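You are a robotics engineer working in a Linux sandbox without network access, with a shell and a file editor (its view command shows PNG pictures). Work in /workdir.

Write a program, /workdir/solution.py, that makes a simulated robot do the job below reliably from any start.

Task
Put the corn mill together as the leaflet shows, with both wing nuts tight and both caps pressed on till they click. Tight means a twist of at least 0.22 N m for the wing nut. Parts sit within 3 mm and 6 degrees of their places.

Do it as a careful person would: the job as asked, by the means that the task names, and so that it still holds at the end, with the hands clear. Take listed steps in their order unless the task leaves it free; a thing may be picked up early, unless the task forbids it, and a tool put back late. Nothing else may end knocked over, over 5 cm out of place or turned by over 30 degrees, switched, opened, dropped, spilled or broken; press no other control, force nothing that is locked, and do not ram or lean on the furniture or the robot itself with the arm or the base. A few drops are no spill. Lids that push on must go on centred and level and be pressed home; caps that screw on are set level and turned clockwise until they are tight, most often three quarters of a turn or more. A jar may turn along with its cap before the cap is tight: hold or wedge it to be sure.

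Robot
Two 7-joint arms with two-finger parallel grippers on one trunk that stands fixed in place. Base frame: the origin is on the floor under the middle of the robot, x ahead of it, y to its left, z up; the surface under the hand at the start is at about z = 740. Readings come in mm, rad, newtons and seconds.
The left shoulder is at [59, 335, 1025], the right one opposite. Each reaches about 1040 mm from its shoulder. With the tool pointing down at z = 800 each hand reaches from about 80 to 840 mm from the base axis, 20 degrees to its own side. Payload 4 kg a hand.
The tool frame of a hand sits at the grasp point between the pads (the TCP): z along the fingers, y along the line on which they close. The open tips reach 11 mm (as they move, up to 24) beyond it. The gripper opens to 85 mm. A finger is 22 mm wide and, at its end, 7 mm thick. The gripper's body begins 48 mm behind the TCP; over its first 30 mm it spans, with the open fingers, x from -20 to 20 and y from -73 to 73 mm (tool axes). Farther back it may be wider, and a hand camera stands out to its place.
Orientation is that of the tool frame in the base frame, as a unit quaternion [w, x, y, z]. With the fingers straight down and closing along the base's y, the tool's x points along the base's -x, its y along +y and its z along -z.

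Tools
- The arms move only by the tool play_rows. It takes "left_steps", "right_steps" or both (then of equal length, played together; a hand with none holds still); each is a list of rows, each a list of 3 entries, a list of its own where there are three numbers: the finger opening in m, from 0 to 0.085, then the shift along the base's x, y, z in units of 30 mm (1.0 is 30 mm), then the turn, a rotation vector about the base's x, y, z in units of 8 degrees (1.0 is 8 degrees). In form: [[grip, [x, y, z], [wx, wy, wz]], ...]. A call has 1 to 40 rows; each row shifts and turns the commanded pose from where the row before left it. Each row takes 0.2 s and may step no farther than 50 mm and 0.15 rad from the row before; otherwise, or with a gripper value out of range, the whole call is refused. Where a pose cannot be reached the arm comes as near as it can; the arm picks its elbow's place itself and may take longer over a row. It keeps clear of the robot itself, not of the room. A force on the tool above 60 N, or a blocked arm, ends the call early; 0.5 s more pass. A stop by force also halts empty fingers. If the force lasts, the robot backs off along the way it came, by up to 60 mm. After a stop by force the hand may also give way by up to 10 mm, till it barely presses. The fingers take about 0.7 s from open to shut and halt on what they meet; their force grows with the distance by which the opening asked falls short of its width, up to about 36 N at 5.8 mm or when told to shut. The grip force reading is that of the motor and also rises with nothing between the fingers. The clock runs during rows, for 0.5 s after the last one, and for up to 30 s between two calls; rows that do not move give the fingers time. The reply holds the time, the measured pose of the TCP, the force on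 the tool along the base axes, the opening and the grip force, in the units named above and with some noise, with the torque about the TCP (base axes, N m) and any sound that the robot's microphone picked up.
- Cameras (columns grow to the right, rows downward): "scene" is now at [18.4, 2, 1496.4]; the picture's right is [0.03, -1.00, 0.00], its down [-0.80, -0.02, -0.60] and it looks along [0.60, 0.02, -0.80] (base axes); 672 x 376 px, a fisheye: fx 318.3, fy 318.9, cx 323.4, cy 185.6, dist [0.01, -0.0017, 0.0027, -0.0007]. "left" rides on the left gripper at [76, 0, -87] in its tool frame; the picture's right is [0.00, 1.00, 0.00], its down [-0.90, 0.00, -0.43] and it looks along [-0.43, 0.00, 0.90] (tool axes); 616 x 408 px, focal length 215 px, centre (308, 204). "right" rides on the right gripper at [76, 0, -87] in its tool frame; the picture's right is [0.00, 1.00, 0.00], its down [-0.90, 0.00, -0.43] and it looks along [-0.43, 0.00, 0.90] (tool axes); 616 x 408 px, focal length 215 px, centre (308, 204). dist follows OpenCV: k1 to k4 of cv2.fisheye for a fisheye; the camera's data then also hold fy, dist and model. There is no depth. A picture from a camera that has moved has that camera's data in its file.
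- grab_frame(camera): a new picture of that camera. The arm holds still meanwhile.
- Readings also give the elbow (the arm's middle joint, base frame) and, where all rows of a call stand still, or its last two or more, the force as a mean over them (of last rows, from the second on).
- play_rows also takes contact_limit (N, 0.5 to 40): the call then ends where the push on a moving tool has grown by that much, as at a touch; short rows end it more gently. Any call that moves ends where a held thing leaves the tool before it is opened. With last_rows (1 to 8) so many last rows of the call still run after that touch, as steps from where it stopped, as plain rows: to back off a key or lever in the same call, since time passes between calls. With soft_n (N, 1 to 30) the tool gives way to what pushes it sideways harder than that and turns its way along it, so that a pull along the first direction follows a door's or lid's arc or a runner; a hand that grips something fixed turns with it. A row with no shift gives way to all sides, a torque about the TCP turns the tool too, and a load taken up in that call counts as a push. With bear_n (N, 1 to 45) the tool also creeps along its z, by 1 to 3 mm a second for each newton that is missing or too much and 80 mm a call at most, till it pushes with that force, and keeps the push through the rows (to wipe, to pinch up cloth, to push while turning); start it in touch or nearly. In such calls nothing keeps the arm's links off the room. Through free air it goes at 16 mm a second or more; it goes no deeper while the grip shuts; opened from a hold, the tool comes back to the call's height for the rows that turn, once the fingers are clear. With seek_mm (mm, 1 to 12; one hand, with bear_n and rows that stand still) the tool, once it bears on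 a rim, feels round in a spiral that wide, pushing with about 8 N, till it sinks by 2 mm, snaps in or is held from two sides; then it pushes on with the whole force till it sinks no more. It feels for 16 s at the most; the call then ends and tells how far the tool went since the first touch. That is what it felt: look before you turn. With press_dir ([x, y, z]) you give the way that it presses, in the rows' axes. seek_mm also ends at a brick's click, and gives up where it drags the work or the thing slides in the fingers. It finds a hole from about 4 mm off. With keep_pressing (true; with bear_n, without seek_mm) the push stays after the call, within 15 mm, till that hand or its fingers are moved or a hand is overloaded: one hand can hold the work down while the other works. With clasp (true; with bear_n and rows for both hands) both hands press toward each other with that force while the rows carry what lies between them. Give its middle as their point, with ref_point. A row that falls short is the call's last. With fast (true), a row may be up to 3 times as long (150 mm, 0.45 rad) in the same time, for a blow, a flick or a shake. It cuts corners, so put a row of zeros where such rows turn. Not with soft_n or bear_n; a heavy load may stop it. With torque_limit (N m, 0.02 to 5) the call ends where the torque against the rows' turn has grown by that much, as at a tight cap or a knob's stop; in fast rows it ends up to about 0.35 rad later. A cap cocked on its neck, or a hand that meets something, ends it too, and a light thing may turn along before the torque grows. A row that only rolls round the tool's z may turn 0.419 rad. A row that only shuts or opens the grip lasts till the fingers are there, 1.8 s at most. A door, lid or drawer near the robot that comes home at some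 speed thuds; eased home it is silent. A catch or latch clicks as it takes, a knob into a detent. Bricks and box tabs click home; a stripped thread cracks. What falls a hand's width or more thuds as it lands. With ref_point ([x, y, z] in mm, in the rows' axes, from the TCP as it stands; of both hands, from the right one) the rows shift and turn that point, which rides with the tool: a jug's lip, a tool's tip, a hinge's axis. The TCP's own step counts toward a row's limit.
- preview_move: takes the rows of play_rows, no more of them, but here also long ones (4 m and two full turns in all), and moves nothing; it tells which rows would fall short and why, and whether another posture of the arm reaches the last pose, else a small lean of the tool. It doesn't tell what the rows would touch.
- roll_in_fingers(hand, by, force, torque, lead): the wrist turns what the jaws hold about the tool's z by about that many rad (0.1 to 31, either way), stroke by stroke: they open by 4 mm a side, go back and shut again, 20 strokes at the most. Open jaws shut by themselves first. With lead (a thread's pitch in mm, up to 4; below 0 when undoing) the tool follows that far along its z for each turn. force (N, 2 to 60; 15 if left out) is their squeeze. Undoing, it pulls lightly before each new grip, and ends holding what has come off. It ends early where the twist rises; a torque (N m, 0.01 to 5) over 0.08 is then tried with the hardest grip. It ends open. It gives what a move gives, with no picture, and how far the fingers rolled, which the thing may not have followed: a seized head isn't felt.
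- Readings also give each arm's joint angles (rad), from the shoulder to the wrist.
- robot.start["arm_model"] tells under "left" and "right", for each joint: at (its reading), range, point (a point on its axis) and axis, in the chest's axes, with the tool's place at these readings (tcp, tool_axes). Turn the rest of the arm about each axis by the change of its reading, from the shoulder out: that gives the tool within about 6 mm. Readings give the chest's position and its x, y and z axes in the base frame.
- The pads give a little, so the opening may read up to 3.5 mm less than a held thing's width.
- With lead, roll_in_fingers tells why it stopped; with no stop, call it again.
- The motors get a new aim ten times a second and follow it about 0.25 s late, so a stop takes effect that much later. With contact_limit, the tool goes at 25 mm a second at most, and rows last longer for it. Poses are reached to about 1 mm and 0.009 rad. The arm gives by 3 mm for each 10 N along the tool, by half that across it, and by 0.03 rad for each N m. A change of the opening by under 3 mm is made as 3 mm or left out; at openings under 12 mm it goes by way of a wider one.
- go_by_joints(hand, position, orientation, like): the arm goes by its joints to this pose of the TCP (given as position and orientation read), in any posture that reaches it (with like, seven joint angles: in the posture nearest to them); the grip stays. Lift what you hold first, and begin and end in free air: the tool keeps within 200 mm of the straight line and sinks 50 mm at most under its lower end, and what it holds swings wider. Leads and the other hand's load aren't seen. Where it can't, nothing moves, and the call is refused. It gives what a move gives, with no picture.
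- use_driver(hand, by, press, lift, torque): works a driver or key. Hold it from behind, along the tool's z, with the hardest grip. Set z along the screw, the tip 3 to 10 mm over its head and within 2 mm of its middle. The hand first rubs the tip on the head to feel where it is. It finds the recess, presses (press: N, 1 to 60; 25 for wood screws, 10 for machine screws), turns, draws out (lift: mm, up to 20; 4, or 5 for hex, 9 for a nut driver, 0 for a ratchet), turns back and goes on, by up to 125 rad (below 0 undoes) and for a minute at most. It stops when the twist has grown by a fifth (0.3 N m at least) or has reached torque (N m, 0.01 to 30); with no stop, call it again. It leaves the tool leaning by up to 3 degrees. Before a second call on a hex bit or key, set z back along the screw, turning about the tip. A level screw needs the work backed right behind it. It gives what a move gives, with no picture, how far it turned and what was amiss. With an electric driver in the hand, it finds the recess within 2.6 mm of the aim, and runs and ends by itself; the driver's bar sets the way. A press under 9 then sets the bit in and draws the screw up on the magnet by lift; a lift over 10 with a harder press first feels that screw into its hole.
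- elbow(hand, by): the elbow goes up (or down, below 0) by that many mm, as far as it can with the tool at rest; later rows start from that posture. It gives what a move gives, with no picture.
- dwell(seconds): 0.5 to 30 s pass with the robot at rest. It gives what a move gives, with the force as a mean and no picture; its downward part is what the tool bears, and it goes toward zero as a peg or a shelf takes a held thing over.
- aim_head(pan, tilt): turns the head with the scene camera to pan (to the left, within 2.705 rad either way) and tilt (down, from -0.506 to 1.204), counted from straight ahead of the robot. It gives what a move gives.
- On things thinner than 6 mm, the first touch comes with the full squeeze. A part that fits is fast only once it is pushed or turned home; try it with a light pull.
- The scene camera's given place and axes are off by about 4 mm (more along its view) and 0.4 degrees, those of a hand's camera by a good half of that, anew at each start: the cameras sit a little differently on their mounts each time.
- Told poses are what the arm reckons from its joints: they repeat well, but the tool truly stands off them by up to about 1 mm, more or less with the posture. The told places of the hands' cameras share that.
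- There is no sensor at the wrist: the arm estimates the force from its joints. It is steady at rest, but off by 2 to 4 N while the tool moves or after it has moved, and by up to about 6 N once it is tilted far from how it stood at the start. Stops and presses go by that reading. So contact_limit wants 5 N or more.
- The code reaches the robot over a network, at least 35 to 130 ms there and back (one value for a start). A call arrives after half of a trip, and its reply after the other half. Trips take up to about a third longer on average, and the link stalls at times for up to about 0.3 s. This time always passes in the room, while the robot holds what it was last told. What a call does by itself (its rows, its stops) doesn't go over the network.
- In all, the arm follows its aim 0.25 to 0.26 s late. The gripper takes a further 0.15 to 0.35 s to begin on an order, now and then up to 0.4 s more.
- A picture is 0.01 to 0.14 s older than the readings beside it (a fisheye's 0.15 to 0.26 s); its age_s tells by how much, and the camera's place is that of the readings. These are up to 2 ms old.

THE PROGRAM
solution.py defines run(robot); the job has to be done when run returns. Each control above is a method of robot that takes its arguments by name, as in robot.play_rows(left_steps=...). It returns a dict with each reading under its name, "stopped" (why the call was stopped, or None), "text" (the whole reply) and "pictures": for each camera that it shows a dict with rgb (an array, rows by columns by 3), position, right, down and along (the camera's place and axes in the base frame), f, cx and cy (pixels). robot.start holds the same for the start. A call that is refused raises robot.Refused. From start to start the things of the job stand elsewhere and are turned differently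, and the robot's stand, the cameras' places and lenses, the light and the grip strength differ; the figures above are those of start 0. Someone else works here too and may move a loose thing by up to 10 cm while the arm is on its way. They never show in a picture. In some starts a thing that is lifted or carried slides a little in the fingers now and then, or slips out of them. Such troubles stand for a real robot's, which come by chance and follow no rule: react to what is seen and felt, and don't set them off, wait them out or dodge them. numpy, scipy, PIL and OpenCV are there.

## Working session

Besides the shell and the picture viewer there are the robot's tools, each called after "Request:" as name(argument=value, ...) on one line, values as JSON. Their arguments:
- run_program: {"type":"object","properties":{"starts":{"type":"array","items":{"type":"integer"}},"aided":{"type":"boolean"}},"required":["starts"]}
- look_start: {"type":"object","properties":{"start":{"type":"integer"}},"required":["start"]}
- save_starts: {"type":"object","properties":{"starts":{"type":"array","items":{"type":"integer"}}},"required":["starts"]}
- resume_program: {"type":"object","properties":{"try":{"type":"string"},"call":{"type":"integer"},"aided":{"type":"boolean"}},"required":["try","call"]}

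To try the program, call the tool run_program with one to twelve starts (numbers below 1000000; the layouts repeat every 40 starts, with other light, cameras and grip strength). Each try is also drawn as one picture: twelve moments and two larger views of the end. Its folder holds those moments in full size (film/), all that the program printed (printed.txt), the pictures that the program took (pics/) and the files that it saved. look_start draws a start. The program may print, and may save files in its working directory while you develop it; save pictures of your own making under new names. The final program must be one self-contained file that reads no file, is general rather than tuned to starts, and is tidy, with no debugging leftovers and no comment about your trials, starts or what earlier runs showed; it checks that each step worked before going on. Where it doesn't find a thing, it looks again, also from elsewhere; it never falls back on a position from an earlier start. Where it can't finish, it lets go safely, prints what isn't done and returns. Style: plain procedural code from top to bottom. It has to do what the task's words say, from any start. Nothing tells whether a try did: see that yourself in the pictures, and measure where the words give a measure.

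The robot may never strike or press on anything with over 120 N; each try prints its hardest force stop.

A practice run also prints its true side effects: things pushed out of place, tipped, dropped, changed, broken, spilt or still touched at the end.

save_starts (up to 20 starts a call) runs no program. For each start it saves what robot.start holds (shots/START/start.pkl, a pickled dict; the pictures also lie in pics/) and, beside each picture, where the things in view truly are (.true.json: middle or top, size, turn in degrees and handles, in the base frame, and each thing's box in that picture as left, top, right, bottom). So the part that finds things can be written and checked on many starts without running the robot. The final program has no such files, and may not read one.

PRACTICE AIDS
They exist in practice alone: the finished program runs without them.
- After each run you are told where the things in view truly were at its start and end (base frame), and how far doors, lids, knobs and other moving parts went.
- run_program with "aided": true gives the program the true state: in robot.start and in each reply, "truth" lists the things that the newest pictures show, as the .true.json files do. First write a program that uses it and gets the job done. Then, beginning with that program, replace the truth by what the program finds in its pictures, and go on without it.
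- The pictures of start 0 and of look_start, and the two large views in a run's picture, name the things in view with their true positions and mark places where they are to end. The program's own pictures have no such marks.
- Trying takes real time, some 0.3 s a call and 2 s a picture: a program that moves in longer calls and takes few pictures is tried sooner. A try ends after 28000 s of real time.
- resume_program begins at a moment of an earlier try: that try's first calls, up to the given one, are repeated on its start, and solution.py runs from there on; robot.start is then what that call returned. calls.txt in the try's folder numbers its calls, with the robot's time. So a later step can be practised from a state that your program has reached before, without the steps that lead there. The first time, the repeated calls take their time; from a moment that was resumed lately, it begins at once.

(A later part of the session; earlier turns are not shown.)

```bash
cd /workdir/dev/src; cat 60* 70*
```

```text
# ---------------------------------------------------------------- picking a part

# width: between the pads; low: of the finger tips over the part's foot; rim: how far from
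# the axis a wall is gripped; turn: between the ways of gripping it (0 if any will do);
# skew: how far off these ways the pads still meet its hub; swing: how far it may have to
# be turned either way till its square fits.
Hold = collections.namedtuple('Hold', 'width low rim turn skew swing', defaults=(0, 0, 0, 0))
HOLDS = {
    'pan': Hold(3.2, 12, rim=74.5),
    'bed stone': Hold(26, 25.5, swing=50),
    'bush': Hold(22, 13),
    'spindle': Hold(6.9, 113.5, turn=90),
    'runner stone': Hold(55, 25.5, swing=14),
    'worm': Hold(22, 8),
    'hopper': Hold(4.5, 45, rim=50.5),
    'tube': Hold(18, 96),
    'bridge': Hold(32, 0, turn=180),
    'washer': Hold(16, -2, turn=180),
    'wing nut': Hold(16.8, 2, turn=180, skew=18),
    'crank': Hold(22, 5, turn=180, skew=14, swing=10),
    'black cap': Hold(20.8, 3),
    'grip': Hold(24, 20),
    'blue cap': Hold(14.4, 3),
}
LEANS = (0, 10, -10, 20, -20, 30, -30, 38, -38)

# yaw: against the part's own; side: picks a bowl's wall, or an edge of the pads; gap: on the way in.
Grasp = collections.namedtuple('Grasp', 'hand yaw lean side gap')


def grasp_pose(kind, frame, grasp):
    """The tool's pose for gripping a part that stands at frame."""
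    hold, yaw, lean = HOLDS[kind], yaw_of(frame) + grasp.yaw, np.radians(grasp.lean)
    height = hold.low + 6 * np.cos(lean) + 11 * abs(np.sin(lean))
    aside = grasp.side * pose(yaw=yaw)[:3, :3] @ ([0, hold.rim, 0] if hold.rim else [6, 0, 0])
    return tool_pose(apply(frame, height * UP) + aside, yaw, grasp.lean) @ pose(z=6 - tip_reach(hold.width))


def grasps_of(job, thing):
    """All ways to grip a part, each with a cost of its own, the cheapest first."""
    hold, own = HOLDS[thing['kind']], yaw_of(thing['pose'])
    yaws = np.arange(0, 360, hold.turn or 15) + (0 if LOOKS[thing['kind']].period else yaw_of(job['mat']) + 90 - own)
    sides = (1, -1) if hold.rim else (0,) if hold.turn or hold.swing else (0, 1, -1)
    ways = []
    for hand, yaw, skew, lean, side, margin in itertools.product(
            SIDES, yaws, {-hold.skew, 0, hold.skew}, LEANS, sides, (20, 8)):
        cost = (lean / 22) ** 2 + 0.4 * (hand != job['at work']) + 2 * abs(side) + abs(skew) / 10 + 20 / margin
        cost += 5 * sum(abs(wrap(own + yaw + skew - failed, 180)) < 40 for failed in thing['failed yaws'])
        ways.append((cost, Grasp(hand, yaw + skew, lean, side, hold.width + margin)))
    return sorted(ways)


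def leaflet_cloud(job):
    """Points on the slope behind the mat where the leaflet may lean."""
    along, high = np.mgrid[-400:400:20, 0:280:20].reshape(2, -1)
    return apply(job['base']['pose'], np.c_[along, 125 + 0.55 * high, high])


def pose_cost(job, hand, tool, lift, gaps, cloud):
    """How awkward it is to come straight down to a pose from lift above it; inf if impossible."""
    arm = job['arms'][hand]
    cost = max(strain(arm, tool), strain(arm, shifted(tool, lift * UP)))
    if cost == np.inf:
        return cost
    room = min(clearance(cloud, shifted(tool, up * UP), gap) for gap in gaps for up in (0, 25, 60))
    if room < 1.5:
        return np.inf
    return cost + 12 / room + max(0, 20 - clearance(leaflet_cloud(job), tool, max(gaps))) / 15


def seat_cost(job, hand, kind, tool, seat, lift, cloud):
    """Like pose_cost, with room to turn the part to and fro on its seat."""
    hold = HOLDS[kind]
    tools = [turned(tool, turn * UP, seat[:3, 3]) for turn in {-hold.swing, 0, hold.swing}]
    return max(pose_cost(job, hand, tool, lift, [hold.width, hold.width + 12], cloud) for tool in tools)


def above(cloud, frame, height):
    """The points of a cloud near frame and higher than that over it."""
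    return cloud[(cloud[:, 2] > frame[2, 3] + height) & (length(cloud[:, :2] - frame[:2, 3]) < 260)]


def plan_grasp(job, thing, seat, key, lift):
    """The easiest grasp with which to take a part and bring it down from lift over seat."""
    kind, frame, hold = thing['kind'], thing['pose'], HOLDS[thing['kind']]
    cloud = np.vstack([obstacles(job, thing), apply(job['mat'], contour(MAT_SHAPE, 0, 3, 300)[0])])
    here, there = above(cloud, frame, max(hold.low - 1, 1)), above(cloud, seat, max(hold.low, 1))
    if kind == 'crank':
        here = np.vstack([here, above(apply(frame, HULLS[kind]), frame, 25)])
    best, placing = (np.inf, None), {}
    for picking, grasp in grasps_of(job, thing):
        if picking >= best[0]:
            break
        picking += pose_cost(job, grasp.hand, grasp_pose(kind, frame, grasp), 60, [hold.width, grasp.gap], here)
        for spin in range(0, 360, key or 15) if picking < best[0] else []:
            final = grasp._replace(yaw=round(spin + grasp.yaw * bool(key), 1) % 360, gap=0)
            if final not in placing:
                placing[final] = seat_cost(job, grasp.hand, kind, grasp_pose(kind, seat, final), seat, lift, there)
            turn = wrap(yaw_of(seat) + final.yaw - yaw_of(frame) - grasp.yaw)
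            cost = picking + placing[final] + abs(turn) / 900
            if cost < best[0]:
                best = (cost, grasp)
    note('   plan', kind, best)  # DBG
    return best[1]


def seek_again(job, thing):
    """Looks for a part that is not where it was: round that place, then all over the mat."""
    last, thing['pose'] = thing['pose'], None
    middle = job['base']['pose'][:3, 3]
    places = [middle + [x, y, 0] for y in (-380, -190, 0, 190, 380) for x in (-170, 40)]
    if last is not None:
        places = [np.r_[last[:2, 3], MAT]] + sorted(places, key=lambda place: length(place - last[:3, 3]))
    for place in places:
        hand = 'left' if place[1] > middle[1] else 'right'
        views = []
        for yaws in ((180, 150, 210), (90, 60, 30)):
            views += look_at(job, hand, place, 290, yaws)
        find_missing(job, views, thing['kind'], around(place, 175))
        if thing['pose'] is not None:
            return
    raise Trouble(f"the {thing['kind']} is not to be found")


def sight(job, thing, views):
    """Measures a loose part anew, with two views its height too; tells if it is still there."""
    kind, known = thing['kind'], known_things(job, thing)
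    levels = np.array([MAT, TABLE]) + LOOKS[kind].raised
    lifts = levels - thing['pose'][2, 3] if len(views) > 1 else [0]
    turns = (-4, 0, 4) if LOOKS[kind].period else (0,)
    score, frame = best_fit(fit_near(views, kind, shifted(thing['pose'], lift * UP), turns, known) for lift in lifts)
    if len(views) > 1:
        free = refine(views, kind, frame, standing_slack(kind, 5), known)
        note('      free', (free - frame)[:3, 3])  # DBG
        if abs((free - frame)[2, 3]) > 2.5 and free[2, 3] > TABLE - 1:
            score, frame = best_fit([(score, frame), (likeness(views, kind, free, known), free)])
    matches = [match([view], kind, frame, known) for view in views]
    note('   sight', kind, [view['n'] for view in views], round(score, 2), np.array(matches), frame, (frame - thing['pose'])[:3, 3])  # DBG
    if score < FAIR or matches[-1] < 0.3 * matches[0]:
        return False
    thing['pose'] = frame
    return True


def side_look(job, hand, tool, gap):
    """A free pose higher up and to one side of the given one."""
    arm, cloud = job['arms'][hand], obstacles(job, job['loads'][hand])
    tools = [within_reach(arm, shifted(tool, up * UP + side * tool[:3, 1]))
             for up in (60, 100, 140, 180) for side in (75, -75)]
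    costs = [strain(arm, trial) + trial[2, 3] / 30 + max(0, 25 - clearance(cloud, trial, gap)) for trial in tools]
    return tools[np.argmin(costs)]


def is_holding(job, hand, kind):
    return HOLDS[kind].width - 2.5 < gap_now(job, hand) < HOLDS[kind].width + 3


def pick(job, thing, grasp):
    """Takes a part; tells if it has it, or if that has to be tried again."""
    kind, hand = thing['kind'], grasp.hand
    use_hand(job, hand)
    hover = HEIGHTS[kind] - HOLDS[kind].low + 14 if kind != 'crank' else 45
    views = []
    for _ in range(2):
        tool = shifted(grasp_pose(kind, thing['pose'], grasp), hover * UP)
        travel(job, hand, tool if views else side_look(job, hand, tool, grasp.gap), grasp.gap)
        views.append(photograph(job, hand))
        if not sight(job, thing, views):
            seek_again(job, thing)
            return False
    tool = grasp_pose(kind, thing['pose'], grasp)
    move(job, hand, shifted(tool, hover * UP))
    if move(job, hand, tool, 4, contact_limit=9):
        rise(job, hand, 1.5)
    if tool_now(job, hand)[2, 3] < tool[2, 3] + 4:
        set_grip(job, hand, 0.0)
    if not is_holding(job, hand, kind):
        note('   missed', kind, gap_now(job, hand), tool_now(job, hand)[:3, 3] - tool[:3, 3])  # DBG
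        thing['failed yaws'].append(yaw_of(tool))
        set_grip(job, hand, grasp.gap)
        rise(job, hand, hover)
        return False
    view = photograph(job, hand)
    frame = refine([view], kind, thing['pose'], np.array(standing_slack(kind)) / 3, known_things(job, thing))
    if kind == 'spindle':
        frame = frame @ pose(yaw=wrap(yaw_of(view['tool']) - yaw_of(frame), 90))
    thing['held'], thing['taken from'] = inverse(view['tool']) @ frame, frame
    thing['first sight'] = held_pose(thing, view)
    note('   gripped', kind, view['n'], gap_now(job, hand), 'moved', (frame - thing['pose'])[:3, 3], 'held', thing['held'][:3, 3], thing['first sight'][:3, 3], round(match([view], kind, frame), 2))  # DBG
    job['loads'][hand] = thing
    rise(job, hand, 40, 8)
    return True


def held_pose(thing, view):
    """The part's pose in the tool frame, fitted as one that may slide between the pads."""
    slack = [1.5, 0.3, 1.5, 0.3, 3, 1 if LOOKS[thing['kind']].period else 0]
    tool = view['tool']
    frame = refine([view], thing['kind'], tool @ thing['held'], slack, axes=tool @ pose(z=15))
    return inverse(tool) @ frame


def let_go(job, hand, back):
    """Opens the fingers a little and draws the hand straight up by back."""
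    thing, job['loads'][hand] = job['loads'][hand], None
    set_grip(job, hand, HOLDS[thing['kind']].width + 12)
    rise(job, hand, back)


def put_back(job, hand):
    """Sets the held part down where it was taken from."""
    thing = job['loads'][hand]
    goal = thing['taken from'] @ inverse(thing['held'])
    travel(job, hand, shifted(goal, 45 * UP))
    move(job, hand, shifted(goal, -2 * UP), 3, contact_limit=9)
    if thing['pose'][2, 3] > thing['taken from'][2, 3] + 3:
        bear(job, hand, 8, seek_mm=4)
    let_go(job, hand, 45)
    thing['pose'] = thing['taken from']


# ---------------------------------------------------------------- fitting a part

# on: the part that guides it; x: where along that part; mouth and seat: heights over the
# base's foot at which its foot meets the guide and ends; key: between turns that fit.
Step = collections.namedtuple('Step', 'kind on x mouth seat key')
STEPS = [
    Step('pan', 'base', 0, 24, 16, 0),
    Step('bed stone', 'base', 0, 32, 24, 0),
    Step('bush', 'bed stone', 0, 62, 50, 0),
    Step('spindle', 'bush', 0, 70, 48, 90),
    Step('runner stone', 'spindle', 0, 192, 48, 90),
    Step('worm', 'spindle', 0, 192, 88, 0),
    Step('hopper', 'runner stone', 0, 86, 72, 0),
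    Step('tube', 'base', -POST_X, 165, 16, 0),
    Step('tube', 'base', POST_X, 165, 16, 0),
    Step('bridge', 'base', 0, 165, 138, 180),
    Step('bush', 'spindle', 0, 192, 136, 0),
    Step('washer', 'base', -POST_X, 165, 148.5, 0),
    Step('washer', 'base', POST_X, 165, 148.5, 0),
    Step('wing nut', 'base', -POST_X, 165, 157.2, 0),
    Step('wing nut', 'base', POST_X, 165, 157.2, 0),
    Step('crank', 'spindle', 0, 192, 160, 360),
    Step('black cap', 'spindle', 0, 192, 182, 0),
    Step('grip', 'crank', PIN_X, 236, 182, 0),
    Step('blue cap', 'crank', PIN_X, 236, 226, 0),
]


def fitted_things(job, *kinds):
    return [thing for thing in job['things'] if thing['fitted'] and thing['kind'] in kinds]


def guide_of(job, step):
    return min(fitted_things(job, step.on), key=lambda thing: thing['pose'][2, 3])


def seat_pose(job, step, height):
    """The upright pose on the guide's axis at a height over the base's foot."""
    guide, base = guide_of(job, step)['pose'] @ pose(step.x), job['base']['pose']
    x, y, _ = apply(guide, (base[2, 3] + height - guide[2, 3]) * UP)
    turn = wrap(yaw_of(guide) - yaw_of(base), 90) if step.on == 'spindle' else 0
    return pose(x, y, base[2, 3] + height, yaw_of(base) + turn)


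def hover_height(job, step, thing):
    """The height over the base's foot at which the part is clear of all that is under it."""
    cloud = apply(inverse(seat_pose(job, step, 0)), obstacles(job, thing))
    outline = cv2.convexHull(np.float32(HULLS[step.kind][:, :2]))
    cloud = cloud[(cloud[:, 2] > step.mouth) & (length(cloud[:, :2]) < RADII[step.kind] + 6)]
    under = [z for x, y, z in cloud if cv2.pointPolygonTest(outline, (x, y), True) > -6]
    return max([step.mouth, *under]) + 20


def measure_group(job, things, views, slack, followers=()):
    """Fits things that move as one, the first of them setting the axes, and moves followers along."""
    (kind, frame), *riders = [(thing['kind'], thing['pose']) for thing in things]
    fitted = refine(views, kind, frame, slack, known_things(job, *things), frame, riders=riders)
    note('   measured', kind, views[-1]['n'], apply(fitted, [PIN_X * (kind == 'crank'), 0, HEIGHTS[kind]]) - apply(frame, [PIN_X * (kind == 'crank'), 0, HEIGHTS[kind]]), fitted if kind == 'base' else inverse(job['base']['pose']) @ fitted, round(match(views, kind, fitted, known_things(job, *things)), 2))  # DBG
    for thing in followers or things:
        thing['pose'] = fitted @ inverse(frame) @ thing['pose']


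def measure_mill(job, step, views):
    """Measures the mill, then the part of it that guides the next one."""
    guide, mill = guide_of(job, step), fitted_things(job, *LOOKS)
    measure_group(job, fitted_things(job, 'base', 'bridge'), views, [1, 1, 0, 0, 0, 0.3], mill)
    if step.on == 'crank':
        arm = fitted_things(job, 'crank', 'grip')
        frame = search(views, 'crank', guide['pose'], 0, 1, np.arange(-20, 21, 2), known_things(job, *arm))
        for thing in arm[::-1]:
            thing['pose'] = frame @ inverse(guide['pose']) @ thing['pose']
        measure_group(job, arm, views, [0.5, 0.5, 0.3, 0.7, 0.5, 3])
    elif step.on == 'spindle':
        lean = 0.3 if fitted_things(job, 'washer') else 1
        measure_group(job, [guide], views, [0.1, 0.1, 0, lean, lean, 3])
    elif step.on != 'base':
        measure_group(job, [guide], views, [0.7, 0.7, 0, 0, 0, 0])
    elif step.x:
        post = guide['pose'] @ pose(step.x)
        frame = refine(views, 'post', post, [0.5, 0.5, 0, 0, 0, 0], known_things(job, guide), reaches=(2, 1.5, 1.5))
        note('   post', (frame - post)[:2, 3], round(match(views, 'post', frame, known_things(job, guide)), 2))  # DBG
        for thing in mill:
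            thing['pose'] = frame @ inverse(post) @ thing['pose']


def follow_load(job, hand, view):
    """Checks that the part is still in the fingers, and how it sits there now."""
    thing = job['loads'][hand]
    if not is_holding(job, hand, thing['kind']):
        job['loads'][hand] = None
        raise Trouble(f"the {thing['kind']} slipped out of the fingers")
    now = held_pose(thing, view)
    slide = length(apply(now, HULLS[thing['kind']]) - apply(thing['first sight'], HULLS[thing['kind']])).max()
    note('   load', view['n'], 'slide', round(slide, 2), (now - thing['first sight'])[:3, 3], turn_between(thing['first sight'], now), round(match([view], thing['kind'], view['tool'] @ now), 2))  # DBG
    if slide > 2.2:
        thing['held'] = now @ inverse(thing['first sight']) @ thing['held']
        thing['first sight'] = now
    thing['pose'] = view['tool'] @ thing['held']


def load_pose(job, hand):
    return tool_now(job, hand) @ job['loads'][hand]['held']


def load_height(job, hand):
    return load_pose(job, hand)[2, 3] - job['base']['pose'][2, 3]


def bring_over(job, hand, step):
    """Brings the part over its place; returns its turn against the seat's own."""
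    thing = job['loads'][hand]
    hover = hover_height(job, step, thing)
    seat = seat_pose(job, step, step.seat)
    cloud = above(obstacles(job, thing), seat, max(HOLDS[step.kind].low, 1))
    costs = {}
    for spin in range(0, 360, step.key or 5):
        tool = seat @ pose(yaw=spin) @ inverse(thing['held'])
        costs[spin] = seat_cost(job, hand, step.kind, tool, seat, hover - step.seat, cloud)
        costs[spin] += abs(wrap(yaw_of(tool) - yaw_of(tool_now(job, hand)))) / 900
    spin = min(costs, key=costs.get)
    if costs[spin] == np.inf:
        raise Trouble(f'the {step.kind} sits badly in the fingers')
    tools, views = [seat_pose(job, step, hover) @ pose(yaw=spin) @ inverse(thing['held'])], []
    if step.on == 'crank':
        tools.insert(0, side_look(job, hand, tools[0], 30))
    for tool in tools:
        if not travel(job, hand, tool):
            raise Trouble('the hand did not get over the mill')
        views.append(photograph(job, hand))
    follow_load(job, hand, views[-1])
    measure_mill(job, step, views)
    return spin


def lower(job, hand, step, spin, aside=(0, 0, 0)):
    """Lowers the part along its guide till it bears on something."""
    for _ in range(4):
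        height = load_height(job, hand)
        goal = seat_pose(job, step, step.seat - 5) @ pose(yaw=spin) @ inverse(job['loads'][hand]['held'])
        stopped = move(job, hand, shifted(goal, aside), 3, contact_limit=9)
        note('   lower', step.seat, '->', round(load_height(job, hand), 1), (tool_now(job, hand) - goal)[:2, 3])  # DBG
        if not stopped or is_down(job, hand, step) or load_height(job, hand) > height - 1.5:
            return


def is_down(job, hand, step):
    return load_height(job, hand) < step.seat + 3


def peck(job, hand, step, spin):
    """Tries places round the aim, lifting between them, so that the crank is not dragged along."""
    for radius, angle in [(1.2, angle) for angle in range(0, 360, 90)] + [(2.2, angle) for angle in range(22, 360, 45)]:
        aside = radius * pose(yaw=angle)[:3, 0]
        rise(job, hand, 4)
        tool = seat_pose(job, step, step.mouth + 4) @ pose(yaw=spin) @ inverse(job['loads'][hand]['held'])
        move(job, hand, shifted(tool, aside))
        lower(job, hand, step, spin, aside)
        if is_down(job, hand, step):
            return


def twist(job, hand, swing):
    """Turns the held part to and fro under a light push till its square drops in."""
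    height = load_height(job, hand)
    start = yaw_of(job['aims'][hand])
    for end in (swing, -swing, 0):
        aim, middle = job['aims'][hand], load_pose(job, hand)[:3, 3]
        turn = wrap(start + end - yaw_of(aim))
        path = [turned(aim, part * UP, middle) for part in np.linspace(0, turn, min(int(abs(turn) / 2) + 2, 41))]
        bear(job, hand, 8, rows_along(path, job['grip'][hand]), torque_limit=0.15)
        if load_height(job, hand) < height - 4:
            return


def slide_on(job, hand, step):
    """Threads the held part on its guide and takes it down to its seat."""
    spin = bring_over(job, hand, step)
    held = job['loads'][hand]['held']
    move(job, hand, seat_pose(job, step, load_height(job, hand) - 14) @ pose(yaw=spin) @ inverse(held))
    for _ in range(4):
        lower(job, hand, step, spin)
        photograph(job, hand)  # DBG
        if not is_down(job, hand, step) and step.kind == 'blue cap':
            peck(job, hand, step, spin)
        if not is_down(job, hand, step) and HOLDS[step.kind].swing:
            twist(job, hand, HOLDS[step.kind].swing)
        if not is_down(job, hand, step):
            bear(job, hand, 10, seek_mm=4)
            note('   sought', round(load_height(job, hand), 1), (load_pose(job, hand) - seat_pose(job, step, load_height(job, hand)))[:2, 3])  # DBG
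        if is_down(job, hand, step):
            return
    raise Trouble(f'the {step.kind} does not go down')


def leave_on_seat(job, hand, step):
    """Lets the part go and sees that it is home."""
    thing = job['loads'][hand]
    frame = pose(*seat_pose(job, step, step.seat)[:3, 3], yaw_of(thing['pose']))
    if step.on == 'crank':
        frame[:3, :3] = guide_of(job, step)['pose'][:3, :3]
    if step.kind == 'bridge' or step.kind == 'bush' and step.on == 'spindle':
        frame = job['base']['pose'] @ pose(z=step.seat)
    let_go(job, hand, 25)
    thing['pose'], thing['fitted'] = frame, True
    views = [photograph(job, hand)]
    measure_mill(job, step, views)
    if step.kind != 'bridge':
        lean = 1.0 * (step.kind == 'spindle')
        measure_group(job, [thing], views, [0.7, 0.7, 0, lean, lean, 2 * bool(LOOKS[step.kind].period)])
```

```bash
cd /workdir/dev; cat src/80* src/90* dbg.py t_main.py core.py t4.py t5.py lg st vw.py
```

```text
# ---------------------------------------------------------------- nuts and caps

CAPS = ('black cap', 'blue cap')
NUT_HOME = 149.6
FORK_GAP, WING_GAP = 19.5, 44.0
STROKE = 194.0


def easiest_slant(job, point):
    """The hand and the least outward lean, as a rotation vector, that can roll over point."""
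    for lean, hand in itertools.product(range(0, 22, 2), sorted(SIDES, key=lambda hand: hand != job['at work'])):
        arm = job['arms'][hand]
        outward = unit((point - arm['shoulder']) * [1, 1, 0])
        slant = lean * np.cross(outward, UP)
        yaw = np.degrees(np.arctan2(outward[1], outward[0])) + 180
        if strain(arm, turned(tool_pose(point + 25 * UP, yaw), slant, point)) < 1.5:
            return hand, slant, yaw
    raise Trouble('no hand reaches over the mill')


def roll(job, hand, by, sink=0.0, **options):
    """Rolls the tool round its own axis, clockwise from above if by is over 0."""
    start = job['aims'][hand]
    shares = np.linspace(0, 1, int(abs(by) / 6.6) + 2)
    path = [shifted(start @ pose(yaw=by * share), -sink * share * UP) for share in shares]
    return play(job, hand, rows_along(path, job['grip'][hand]), **options)


def twist_reading(job, hand):
    play(job, hand, still_rows(job['grip'][hand], 3))
    return job['reply'][hand + '_torque'][2]


def tighten(job, hand):
    """Tells the twist that the nut has borne: the torque in the grip less that out of it."""
    set_grip(job, hand, FORK_GAP + 10)
    free = twist_reading(job, hand)
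    set_grip(job, hand, 0.0)
    for _ in range(8):
        loaded = twist_reading(job, hand)
        note('      twist', round(loaded - free, 2), gap_now(job, hand))  # DBG
        if loaded - free > 0.36:
            break
        roll(job, hand, 1.5)
    else:
        loaded = twist_reading(job, hand)
    set_grip(job, hand, FORK_GAP + 10)
    return loaded - twist_reading(job, hand)


def measure_nut(job, hand, nut):
    """Measures a nut's turn and height on its post; tells its height over the base's foot."""
    views, others = [photograph(job, hand)], known_things(job, nut)
    frame = search(views, 'wing nut', nut['pose'], 0, 1, range(-90, 90, 6), others)
    frame = refine(views, 'wing nut', frame, [0.3, 0.3, 1, 0, 0, 5], others, reaches=(3, 2, 1.5, 1.5))
    nut['pose'] = pose(*nut['pose'][:2, 3], frame[2, 3], yaw_of(frame))
    note('   nut', views[0]['n'], frame, round(match(views, 'wing nut', frame, others), 2))  # DBG
    return nut['pose'][2, 3] - job['base']['pose'][2, 3]


def screw_down(job, nut):
    """Drives a nut by its wings, half a turn at a time, with the fingers as a loose fork."""
    hand, slant, middle = easiest_slant(job, apply(nut['pose'], 13 * UP))
    use_hand(job, hand)
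    yaw = middle + wrap(yaw_of(nut['pose']) - middle, 180)
    fork = tool_pose(apply(nut['pose'], (27 + 0.35 * length(slant)) * UP), yaw)
    fork = turned(fork, slant, apply(nut['pose'], 13 * UP))
    travel(job, hand, shifted(fork, 22 * UP), WING_GAP)
    move(job, hand, fork, 4, contact_limit=9)
    left = yaw - middle + STROKE / 2
    for _ in range(30):
        set_grip(job, hand, FORK_GAP)
        before, height = job['aims'][hand], nut['pose'][2, 3]
        if roll(job, hand, left, torque_limit=0.38):
            twist = tighten(job, hand)
            note('   TWIST', twist)  # DBG
            if twist > 0.28:
                set_grip(job, hand, WING_GAP)
                home = measure_nut(job, hand, nut) < NUT_HOME + 2.5
                rise(job, hand, 35)
                if home:
                    return
                raise Trouble('a wing nut binds before it is down')
            left -= (-turn_between(before, job['aims'][hand])[2] + 20) % 360 - 20
            if left > 3:
                continue
        else:
            left = 0
        set_grip(job, hand, WING_GAP)
        roll(job, hand, -STROKE)
        left += STROKE
        measure_nut(job, hand, nut)
        move(job, hand, shifted(job['aims'][hand], (nut['pose'][2, 3] - height) * UP))
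    rise(job, hand, 35)
    raise Trouble('a wing nut does not get tight')


def clicks(job):
    """How many catches have been heard to take, less those heard to let go."""
    return sum(sound in ('snap', 'click') for sound in job['sounds']) - job['sounds'].count('pop')


def press_cap(job, cap, most=45):
    """Presses on a cap with the shut fingers, harder and harder till it clicks; tells the force."""
    top = apply(cap['pose'], (HEIGHTS[cap['kind']] + 2) * UP)
    hand, slant, yaw = easiest_slant(job, top)
    use_hand(job, hand)
    yaw += np.clip(wrap(yaw_of(job['aims'][hand]) - yaw), -90, 90)
    tool = turned(tool_pose(top + tip_reach(0) * UP, yaw), slant, top)
    travel(job, hand, shifted(tool, 12 * UP))
    set_grip(job, hand, 0.0)
    heard = len(job['sounds'])
    move(job, hand, shifted(tool, -6 * UP), 2, contact_limit=8)
    for force in range(10, most + 1, 5):
        bear(job, hand, force, still_rows(0, 6))
        note('   pressed', force, (tool_now(job, hand) - tool)[:3, 3])  # DBG
        if {'snap', 'click'} & set(job['sounds'][heard:]):
            break
    rise(job, hand, 25, 3)
    photograph(job, hand)  # DBG
    return force


def snap_on(job, cap):
    """Presses a cap home; a push on the crank's pin may lever the cap on its hub loose again."""
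    caps = fitted_things(job, *CAPS)
    cap['force'] = press_cap(job, cap, 15 if clicks(job) >= len(caps) else 45)
    for other in caps:
        if other is not cap and 'pop' in job['sounds']:
            press_cap(job, other, min(other['force'] + 5, 45))
    if clicks(job) < len(caps):
        raise Trouble(f"the {cap['kind']} does not click")


# ---------------------------------------------------------------- the job

def fetch(job, step):
    """Picks up a loose part for the step; tells with which hand."""
    loose = [thing for thing in things_of(job, step.kind) if not thing['fitted']]
    thing = min(loose, key=lambda thing: thing['pose'] is None)
    for _ in range(4):
        if thing['pose'] is None:
            seek_again(job, thing)
        lift = hover_height(job, step, thing) - step.seat
        grasp = plan_grasp(job, thing, seat_pose(job, step, step.seat), step.key, lift)
        if grasp is None:
            raise Trouble(f'no hand can bring the {step.kind} to its place')
        if pick(job, thing, grasp):
            return grasp.hand
    raise Trouble(f'the {step.kind} could not be picked up')


def empty_hands(job):
    for hand in SIDES:
        if job['loads'][hand]:
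            rise(job, hand, max(250 - load_height(job, hand), 5))
            put_back(job, hand)


def place_part(job, step):
    """Brings the step's part to its seat, with new tries after a mishap."""
    for tries_left in (2, 1, 0):
        try:
            hand = fetch(job, step)
            thing = job['loads'][hand]
            checkpoint(job, step)  # DBG
            slide_on(job, hand, step)
            leave_on_seat(job, hand, step)
            return hand, thing
        except Trouble as trouble:
            print(f'{step.kind}: {trouble}')
            note('TROUBLE', trouble)  # DBG
            photograph(job, job['at work'])  # DBG
            if not tries_left:
                raise
            empty_hands(job)


def do_step(job, step):
    checkpoint(job, step)  # DBG
    if step.kind == CAPS[0]:
        job['sounds'] = []
    hand, thing = place_part(job, step)
    if step.kind == 'wing nut':
        screw_down(job, thing)
    elif step.kind in CAPS:
        snap_on(job, thing)
    else:
        rise(job, hand, max(hover_height(job, step, thing) - step.seat - 25, 10), 25)


np.set_printoptions(precision=2, suppress=True, linewidth=200, legacy='1.25')
DBG = {'n': 0, 'calls': 0, 'last': {}, 't': 0}
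KNOWN = ('t:', 'left_', 'right_', 'chest', 'head pan', 'left joints', 'right joints', 'stops so far')


def tilt_of(frame):
    return np.degrees(np.arccos(np.clip(frame[2, 2], -1, 1)))


def note(*a):
    def f(x):
        if isinstance(x, np.ndarray) and x.shape == (4, 4):
            return '<%.1f %.1f %.1f yaw %.1f tilt %.1f>' % (*x[:3, 3], heading_of(x), tilt_of(x))
        if isinstance(x, (float, np.floating)):
            return '%.4g' % x
        if isinstance(x, tuple):
            return '(' + ' '.join(map(f, x)) + ')'
        return ' '.join(str(x).split()) if isinstance(x, np.ndarray) else str(x)
    with open('log.txt', 'a') as o:
        o.write(' '.join(map(f, a)) + '\n')


def spy(robot):
    class Spy:
        start = robot.start
        Refused = robot.Refused
        def __getattr__(self, name):
            def call(**k):
                r = getattr(robot, name)(**k)
                DBG['calls'] += 1
                DBG['last'] = r
                DBG['t'] = r.get('t', DBG['t'])
                return r
            return call
    return Spy()


def trace(job, hand, options):
    r = job['reply']
    extra = [l for l in r['text'].split('\n') if l and not l.startswith(KNOWN)]
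    if options or extra or r['stopped']:
        note('    #%d' % DBG['calls'], r['t'], hand[0], ' '.join('%s=%s' % (k[:4], v) for k, v in options.items() if k not in ('press_dir', 'ref_point')), np.array(r[hand + '_position']), 'yaw %.1f' % yaw_of(tool_now(job, hand)), 'F', np.array(r[hand + '_force']), 'Tz', r[hand + '_torque'][2], 'gap', r[hand + '_finger_gap'], '|', ' / '.join(extra)[:300])


def keep(job, hand, picture, view):
    DBG['n'] += 1
    view['n'] = DBG['n']
    p = dict(picture, rgb=cv2.imencode('.png', picture['rgb'])[1])
    pickle.dump(dict(picture=p, hand=hand, tool=view['tool'], gap=view['gap'], mount=job['mounts'].get(hand, np.eye(4)), truth=DBG['last'].get('truth'), call=DBG['calls'],
                     things=[dict(t) for t in job['things']]), open('v%03d.pkl' % DBG['n'], 'wb'))


def checkpoint(job, step):
    i = STEPS.index(step)
    tag = '%d%s' % (i, 'h' if any(job['loads'].values()) else '')
    note('== step', tag, step.kind, 'call', DBG['calls'], 't', DBG['t'])
    pickle.dump(({k: v for k, v in job.items() if k not in ('robot', 'reply')}, i, DBG['calls'], DBG['n']), open('ck%s.pkl' % tag, 'wb'))
def run(robot):
    import traceback, base64
    robot = spy(robot); job = new_job(robot); first = 0
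    try:
        if STATE:
            state, first, DBG['calls'], DBG['n'] = pickle.loads(base64.b64decode(STATE)); job.update(state)
            job.setdefault('mat', pose(504, 4, 750, -96))
            for t in job['things']: t.setdefault('failed yaws', [])
        else:
            survey(job)
        for step in STEPS[first:LAST + 1]:
            do_step(job, step)
        if LAST + 1 < len(STEPS): checkpoint(job, STEPS[LAST + 1])
        else:
            look_at(job, 'right', job['base']['pose'][:3, 3] + 170 * UP, 230, (180, 150), (55, 50, 45, 40))
            print('END')
    except Exception:
        note(traceback.format_exc()); print(traceback.format_exc()[-100:])
import glob,os,sys,pickle,time
for f in sorted(glob.glob('/workdir/dev/src/*.py')): exec(compile(open(f).read(),f,'exec'))
np.set_printoptions(precision=2,suppress=True,linewidth=160)
NAMES={'corn mill base':'base','masa pan':'pan','furrowed bed stone':'bed stone','bronze bush':'bush','steel spindle':'spindle','runner stone':'runner stone','feed worm':'worm','corn hopper':'hopper','spacer tube':'tube','bridge bar':'bridge','washer':'washer','crank arm':'crank','wooden crank grip':'grip','wing nut':'wing nut','black spindle cap':'black cap','blue grip cap':'blue cap'}
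def true_things(ts):
    out={}
    for t in ts:
        k=NAMES.get(t['name'],t['name']);f=pose(*t['centre'][:2],t['foot_top_z'][0],t['yaw'])
        if k=='crank': f=f@pose(-(HULLS[k][:,0].max()+HULLS[k][:,0].min())/2)
        out.setdefault((k,tuple(t['centre'])),(k,f))
    return list(out.values())
def ld(f): return pickle.load(open(f,'rb'))
def crop(view,kind,frame,others=(),size=260,draw=True,label=None,pad=1.25,g=.6):
    px=project(view,apply(frame,HULLS[kind]));c=(px.max(0)+px.min(0))/2;w=min(600,max((px.max(0)-px.min(0)).max()*pad,40));s=size/w
    M=np.array([[-s,0,size/2+s*c[0]],[0,-s,size/2+s*c[1]]])
    im=cv2.warpAffine(np.float32(view['rgb'])/16,M,(size,size),flags=cv2.INTER_CUBIC);im=(np.clip(im/max(60,np.percentile(im,99.5)),0,1)**g*255).astype(np.uint8)[:,:,::-1].copy()
    if draw:
        for u in edge_pixels(view,visible_edges(view,kind,frame,others),frame)[0]@M[:,:2].T+M[:,2]: cv2.circle(im,tuple((u*8).round().astype(int)),7,(255,255,0),-1,cv2.LINE_AA,3)
    cv2.putText(im,label or kind,(3,12),0,.42,(0,255,255),1);return im
def sheet(ims,cols=6,out='/tmp/m.png'):
    ims=list(ims)
    while len(ims)%cols: ims.append(ims[0]*0)
    cv2.imwrite(out,np.vstack([np.hstack(ims[i:i+cols]) for i in range(0,len(ims),cols)]))
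def lv(d,n,mount=None):
    r=ld(f'{d}/v{n:03d}.pkl');p=dict(r['picture'],rgb=cv2.imdecode(r['picture']['rgb'],1))
    v=make_view(p,r['tool'],r['gap'],r['mount'] if mount is None else mount);v.update(n=n,hand=r['hand'],truth=r['truth'],things=r['things'],call=r['call']);return v
def rundir(s): return sorted(glob.glob(f'/workdir/runs/*_start{s}'))[-1]
import json
def start_truth(s): return true_things(sum([json.load(open(f))['things'] for f in glob.glob(f'/workdir/shots/{s}/pics/*.true.json')],[]))
def start_views(s):
    d=ld(f'/workdir/shots/{s}/start.pkl');return [make_view(d['pictures']['scene'])]+[make_view(d['pictures'][h],tool_now({'reply':d},h)) for h in SIDES]
L=[]
def tilt_of(f): return np.degrees(np.arccos(np.clip(f[2,2],-1,1)))
def note(*a): L.append(a)
from core import *
class R: pass
def sim_job(s):
    r=R();r.start=ld(f'/workdir/shots/{s}/start.pkl');job=new_job(r);T=start_truth(s)
    job['mat']=[f for k,f in T if k=='bridge'][0]@inverse(BRIDGE_RAILS)
    D={'wing nut':[(390,40),(390,-90)],'black cap':[(250,-205)],'blue cap':[(345,70)],'washer':[(200,-170),(250,-170)],'bush':[(-85,-110),(-35,-110)],'grip':[(360,-150)]}
    for k,l in LOOKS.items():
        fs=[f for kk,f in T if kk==k]+[f for f in [job['mat']@pose(*p,l.raised) for p in D.get(k,[])+[(340,-190),(390,-190),(330,-100),(200,-100),(260,-100)]] if length(np.vstack([apply(g,HULLS[kk]) for kk,g in T+known_things(job)])[:,:2]-f[:2,3]).min()>28]
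        job['things']+=[dict(kind=k,pose=f,fitted=k=='base',**{'failed yaws':[]}) for f in fs[:l.count]]
    job['base']=job['things'][0];job['base']['pose']=facing_robot(job['base']['pose']);return job
if __name__=='__main__':
  for s in map(int,sys.argv[1:]):
    job=sim_job(s);out=[];t0=time.time()
    for st in STEPS:
        t=[t for t in things_of(job,st.kind) if not t['fitted']][0]
        p=plan_grasp(job,t,seat_pose(job,st,st.seat),st.key,hover_height(job,st,t)-st.seat)
        if not p or L[-1][2][0]>5.5: out.append(st.kind[:5]+(':NONE' if not p else ':%s%d/%.0f'%(p[0][0],p[2],L[-1][2][0])))
        if p: job['at work']=p[0]
        t['pose']=seat_pose(job,st,st.seat);t['fitted']=True
        if st.kind in('wing nut',)+CAPS:
            try: out.append('%d'%length(easiest_slant(job,apply(t['pose'],15*UP))[1]))
            except Trouble: out.append('X')
    print(s,job['base']['pose'][:2,3],job['arms']['left']['shoulder'][2].round(),' '.join(out),round(time.time()-t0))
# t5.py RUNDIR... : replays the survey offline
from core import *
import core,resource;np.set_printoptions(legacy='1.25')
class R: pass
def replay(d):
    s=int(d.split('start')[-1])%40;r=R();r.start=ld(f'/workdir/shots/{s if s<20 else 0}/start.pkl');job=new_job(r);n=[0]
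    def la(job,hand,*a,**k):
        v=lv(d,n[0]+1,job['mounts'][hand])
        if v['hand']!=hand: return []
        n[0]+=1;return [v]
    core.look_at=la;core.find_base=lambda job: lv(d,1)['things'][0]['pose']
    T=true_things(sum([ld(f'{d}/v{i:03d}.pkl')['truth'] or [] for i in range(1,17)],[]))
    t=time.time();survey(job);out=[]
    for th in job['things']:
        tr=[f for k,f in T if k==th['kind']]
        if th['pose'] is None: out.append(th['kind']+':MISSING')
        elif len(tr)<LOOKS[th['kind']].count and not any(length((f-th['pose'])[:3,3])<4 for f in tr): out.append('%s?%.2f'%(th['kind'],max(a[3] for a in L if a[0]=='   try' and a[1]==th['kind'] and length(a[4]-th['pose'][:3,3])<1)))
        else:
            e=min(((th['pose']-f)[:3,3] for f in tr),key=length)
            if length(e)>3: out.append('%s:%s'%(th['kind'],e.round()))
    if os.environ.get('V'): print([(a[1][:4],a[3]) for a in L if a[0]=='   try' and a[1] in os.environ['V']])
    print(d[-8:],' '.join(out),round(time.time()-t),'s',resource.getrusage(0).ru_maxrss//1024,'MB',flush=True);L.clear();return job
if __name__=='__main__':
    print(resource.getrusage(0).ru_maxrss//1024)
    for a in sys.argv[1:]: replay(sorted(glob.glob('/workdir/runs/*'+a))[-1])
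#!/bin/bash
# lg [run] : short log
d=${1:-$(ls -d /workdir/runs/* | tail -1)}; [ -d "$d" ] || d=$(ls -d /workdir/runs/*$1 | tail -1)
grep -v -E "^   try|^found" $d/log.txt | sed -E 's/; the commanded pose.*//; s/stopped in row ([0-9]+) \((left|right) hand\)/STOP\1/; s/the force on the tool changed by as much as was asked/force/; s/the (left|right) tool went since the first touch/went/; s/ tilt 0.0//; s/ yaw -?0.0>/>/' | grep -v -E "cont=[0-9]+ .*\| $" | cut -c1-230
#!/bin/bash
# st RUN STEP [lines] : log of one step
/workdir/dev/lg $1 | awk -v s=$2 '/^== step/{on=($3==s||$3==s"h")} on' | head -${3:-30} | cut -c1-${W:-150}
# vw.py RUN n[:kind][:i] ...  (full picture with overlays, or a crop round a kind)
from core import *
d=sorted(glob.glob('/workdir/runs/*'+sys.argv[1]))[-1];ims=[]
for a in sys.argv[2:]:
    n,*k=a.split(':');v=lv(d,int(n))
    try: T=lv(d,int(n)+1)['things'] if a.endswith('+') else v['things']
    except Exception: T=v['things']
    T=[dict(t) for t in T if t['pose'] is not None]
    for t in T:
        if 'held' in t and not t['fitted'] and v['gap']<HOLDS[t['kind']].width+4: t['pose']=v['tool']@t['held']
    T=[(t['kind'],t['pose']) for t in T]
    if k and k[0]:
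        t=min([t for t in T if t[0].startswith(k[0].rstrip('+'))],key=lambda t:length(t[1][:3,3]-v['tool'][:3,3]));o=[x for x in T if x is not t]
        ims+=[crop(v,*t,o,size=204,draw=dr,pad=1.8,label=n) for dr in (0,1)]
    else:
        im=(np.clip(v['rgb']/np.percentile(v['rgb'],99.5),0,1)**.7*255).astype(np.uint8)[:,:,::-1].copy()
        for t in T if k else []:
            for u in edge_pixels(v,visible_edges(v,*t,[x for x in T if x is not t]),t[1])[0][::2]: cv2.circle(im,tuple((u*8).round().astype(int)),3,(255,255,0),-1,cv2.LINE_AA,3)
        cv2.putText(im,n,(3,14),0,.5,(0,255,255),1);ims.append(im[:340])
sheet(ims,min(len(ims),2 if ims[0].shape[1]>300 else 6))
```

View /workdir/start0/pics/000_scene.png

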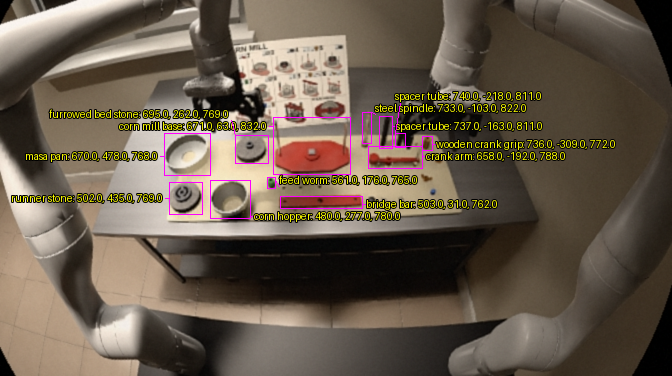

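```bash
cd /workdir; ls runs | tr '\n' ' '; for d in runs/021_*; do echo "== $d"; grep -E "^== step|TROUBLE|Trouble" $d/log.txt | grep -B1 -E "TROUBLE|Trouble" | grep -v '^--' | cut -c1-110 | tail -8; done; df -h /workdir | tail -1
```

```text
003_start1 004_start1 005_start1 006_start1 007_start19 007_start4 007_start6 007_start8 008_start1 009_start1 010_start1 011_start1 012_start1 013_start1 014_start1 015_start1 016_start1 017_start1 018_start1 019_start0 019_start10 019_start12 019_start13 019_start19 019_start2 019_start3 019_start4 019_start5 019_start7 019_start8 019_start9 020_start10 020_start6 021_start0 021_start13 021_start19 021_start2 021_start3 021_start4 021_start5 021_start7 021_start8 021_start9 == runs/021_start0
== step 4 runner stone call 109 t 209.5
TROUBLE the runner stone slipped out of the fingers
== step 12 washer call 290 t 531.6
TROUBLE the washer could not be picked up
TROUBLE the washer could not be picked up
TROUBLE the washer could not be picked up
    raise Trouble(f'the {step.kind} could not be picked up')
<run_path>.Trouble: the washer could not be picked up
== runs/021_start13
== step 5h worm call 138 t 275.7
TROUBLE the worm sits badly in the fingers
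== step 5h worm call 163 t 330.3
TROUBLE the worm does not go down
== step 13h wing nut call 347 t 728.8
    raise Trouble('a wing nut binds before it is down')
<run_path>.Trouble: a wing nut binds before it is down
== runs/021_start19
== step 3 spindle call 91 t 190.8
TROUBLE the spindle could not be picked up
== step 3h spindle call 159 t 401.8
TROUBLE the spindle does not go down
TROUBLE no hand can bring the spindle to its place
    raise Trouble(f'no hand can bring the {step.kind} to its place')
<run_path>.Trouble: no hand can bring the spindle to its place
== runs/021_start2
== step 13h wing nut call 312 t 594
TROUBLE the hand did not get over the mill
== step 13h wing nut call 330 t 614.9
TROUBLE the hand did not get over the mill
== step 13h wing nut call 349 t 641.9
TROUBLE the hand did not get over the mill
    raise Trouble('the hand did not get over the mill')
<run_path>.Trouble: the hand did not get over the mill
== runs/021_start3
== step 5h worm call 161 t 314.5
TROUBLE the hand did not get over the mill
== step 13 wing nut call 344 t 668.3
TROUBLE no hand can bring the wing nut to its place
TROUBLE no hand can bring the wing nut to its place
TROUBLE no hand can bring the wing nut to its place
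    raise Trouble(f'no hand can bring the {step.kind} to its place')
<run_path>.Trouble: no hand can bring the wing nut to its place
== runs/021_start4
== step 9h bridge call 370 t 907
TROUBLE the bridge does not go down
== step 9h bridge call 401 t 1010
TROUBLE the bridge does not go down
== step 9h bridge call 432 t 1113
TROUBLE the bridge does not go down
    raise Trouble(f'the {step.kind} does not go down')
<run_path>.Trouble: the bridge does not go down
== runs/021_start5
== runs/021_start7
== step 10h bush call 232 t 455.6
TROUBLE the bush slipped out of the fingers
== runs/021_start8
== step 13 wing nut call 281 t 528.3
TROUBLE the wing nut could not be picked up
TROUBLE the wing nut could not be picked up
TROUBLE the wing nut could not be picked up
    raise Trouble(f'the {step.kind} could not be picked up')
<run_path>.Trouble: the wing nut could not be picked up
== runs/021_start9
== step 5h worm call 180 t 400.8
TROUBLE the worm does not go down
== step 5h worm call 213 t 521
TROUBLE the worm does not go down
== step 5h worm call 244 t 627.3
TROUBLE the worm does not go down
    raise Trouble(f'the {step.kind} does not go down')
<run_path>.Trouble: the worm does not go down
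/dev/vda        252G  3.0G   79G   4% /
```

```bash
cd /workdir/dev; cat t6.py tr.py zc.py stats.py slid.py; ls /workdir/shots; ls /workdir/runs/021_start6 | head -50 | tr '\n' ' '
```

```text
from core import *
out={}
for d in sorted(glob.glob(f'/workdir/runs/{sys.argv[1]}*')):
    for l in open(d+'/log.txt'):
        w=l.split()
        if l.startswith('== step'): step=int(w[2].rstrip('h'))
        if l.startswith('   load'):
            k=STEPS[step].kind
            for n in (int(w[1]),int(w[1])+1):
                try: v=lv(d,n)
                except Exception: continue
                t=min([t for t in v['things'] if t['kind']==k and 'held' in t and not t['fitted']],key=lambda t:length((t['pose']-v['tool'])[:3,3]));f=v['tool']@t['held']
                o=[(x['kind'],x['pose']) for x in v['things'] if x['fitted']]
                drops=np.arange(-6,12.1,.5);e=visible_edges(v,k,f,o);s=edge_scores(v,e,f,-drops[:,None]*UP,0.5)/max(len(e),12)
                g=s.max()-s[abs(drops)<=1].max()
                out.setdefault(k,[]).append('%.1f'%drops[s.argmax()]+('(%s:%d %.2f+%.2f)'%(d.split('start')[1],n,s.max()-g,g) if g>0.02 else ''))
for k,v in out.items(): print(k,' '.join(v))
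for r,a,b in (('021_start13',116,128),('021_start7',108,140)):
    for n in range(a,b+1,2):
        v=lv('/workdir/runs/'+r,n);c=[t for t in v['things'] if t['kind']=='wing nut' and t['fitted']]
        t=min(c,key=lambda t:length((t['pose']-v['tool'])[:3,3]))
        if length((t['pose']-v['tool'])[:3,3])>60: continue
        o=[(x['kind'],x['pose']) for x in v['things'] if x['fitted'] and x is not t]
        zs=np.arange(897,909.1,.5);best=[]
        for turn in range(0,180,4):
            f=pose(*t['pose'][:2,3],903,turn);e=visible_edges(v,'wing nut',f,o);s=edge_scores(v,e,f,(zs-903)[:,None]*UP,0.5)/len(e);best.append((s.max().round(2),zs[s.argmax()],turn))
        T=[(x['foot_top_z'],x['yaw']%180) for x in v['truth'] if x['name']=='wing nut' and length(x['centre']-t['pose'][:3,3])<30]
        print(r,n,*max(best),T)
# tr.py RUN n0 n1 kind... : truth of kinds (in the base's frame if near) over the views
from core import *
d=sorted(glob.glob('/workdir/runs/*'+sys.argv[1]))[-1]
last=None
for n in range(int(sys.argv[2]),int(sys.argv[3])+1):
    r=ld(f'{d}/v{n:03d}.pkl');T=r['truth'] or []
    s=' | '.join('%s %s yaw %s z %s%s'%(NAMES.get(t['name'],t['name']),t['centre'],t['yaw'],t['foot_top_z'],' tilt %s'%t['tilt'] if t.get('tilt') else '') for t in T if any(NAMES.get(t['name'],t['name']).startswith(k) for k in sys.argv[4:]))
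    if s!=last: print(n,s)
    last=s
# zc.py RUN n ...  : the region between the fingers
from core import *
d=sorted(glob.glob('/workdir/runs/*'+sys.argv[1]))[-1];ims=[];w=int(os.environ.get('W',60))
for n in sys.argv[2:]:
    im=lv(d,int(n))['rgb'][240-w:240+w,308-w:308+w].astype(np.float32);im=cv2.resize(im,(300,300),interpolation=cv2.INTER_CUBIC)[::-1,::-1]
    im=(np.clip(im/np.percentile(im,99.5),0,1)**.6*255).astype(np.uint8)[:,:,::-1].copy();cv2.putText(im,n,(3,14),0,.5,(0,255,255),1);ims.append(im)
sheet(ims,min(len(ims),4))
# stats.py PREFIX : per step, the heights at which lowering stopped (s = sought), and the true offset at hover
from core import *
rows={}
for d in sorted(glob.glob(f'/workdir/runs/{sys.argv[1]}*')):
    s=d.split('start')[1];step=None
    for l in open(d+'/log.txt'):
        w=l.split()
        if l.startswith('== step'): step=int(w[2].rstrip('h'));r=rows.setdefault(step,{}).setdefault(s,[])
        elif l.startswith('   lower'): r.append('%.0f'%(float(w[3])-STEPS[step].seat))
        elif l.startswith('   sought'): r.append('s%.0f'%(float(w[1])-STEPS[step].seat))
        elif l.startswith('TROUBLE'): r.append('T')
        elif l.startswith('   missed'): r.append('M')
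        elif l.startswith('   load') and float(w[3])>2.2: r.append('slide%.0f'%float(w[3]))
for k in sorted(rows):
    easy=[v[0] for v in rows[k].values() if len(v)==1]
    print(k,STEPS[k].kind,'easy',','.join(easy),'|',' ; '.join(s+': '+' '.join(v[:12]) for s,v in rows[k].items() if len(v)!=1))
# true change of the held part's middle in the tool frame between grip and hover, against what was seen
from core import *
for d in sorted(glob.glob(f'/workdir/runs/{sys.argv[1]}*')):
    for l in open(d+'/log.txt'):
        w=l.split()
        if l.startswith('== step'): step=int(w[2].rstrip('h'))
        if l.startswith('   gripped'): g=int([x for x in w if x.isdigit()][0])
        if l.startswith('   load'):
            k=STEPS[step].kind;P=[]
            for n in (g,int(w[1])):
                r=ld(f'{d}/v{n:03d}.pkl');c=[t for t in r['truth'] or [] if NAMES.get(t['name'])==k]
                if c:
                    t=min(c,key=lambda t:length(t['centre']-r['tool'][:3,3]));P.append((apply(inverse(r['tool']),t['centre']),t['tilt']))
            if len(P)==2 and (length(P[1][0]-P[0][0])>1.9 or abs(P[1][1]-P[0][1])>1 or float(w[3])>1.6): print(d[-7:],k,g,w[1],'true',(P[1][0]-P[0][0]).round(1),'tilt',P[0][1],P[1][1],'seen',' '.join(w[3:]))
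0
1
10
11
12
13
14
15
16
17
18
19
2
3
4
5
6
7
8
9ls: cannot access '/workdir/runs/021_start6': No such file or directory
```

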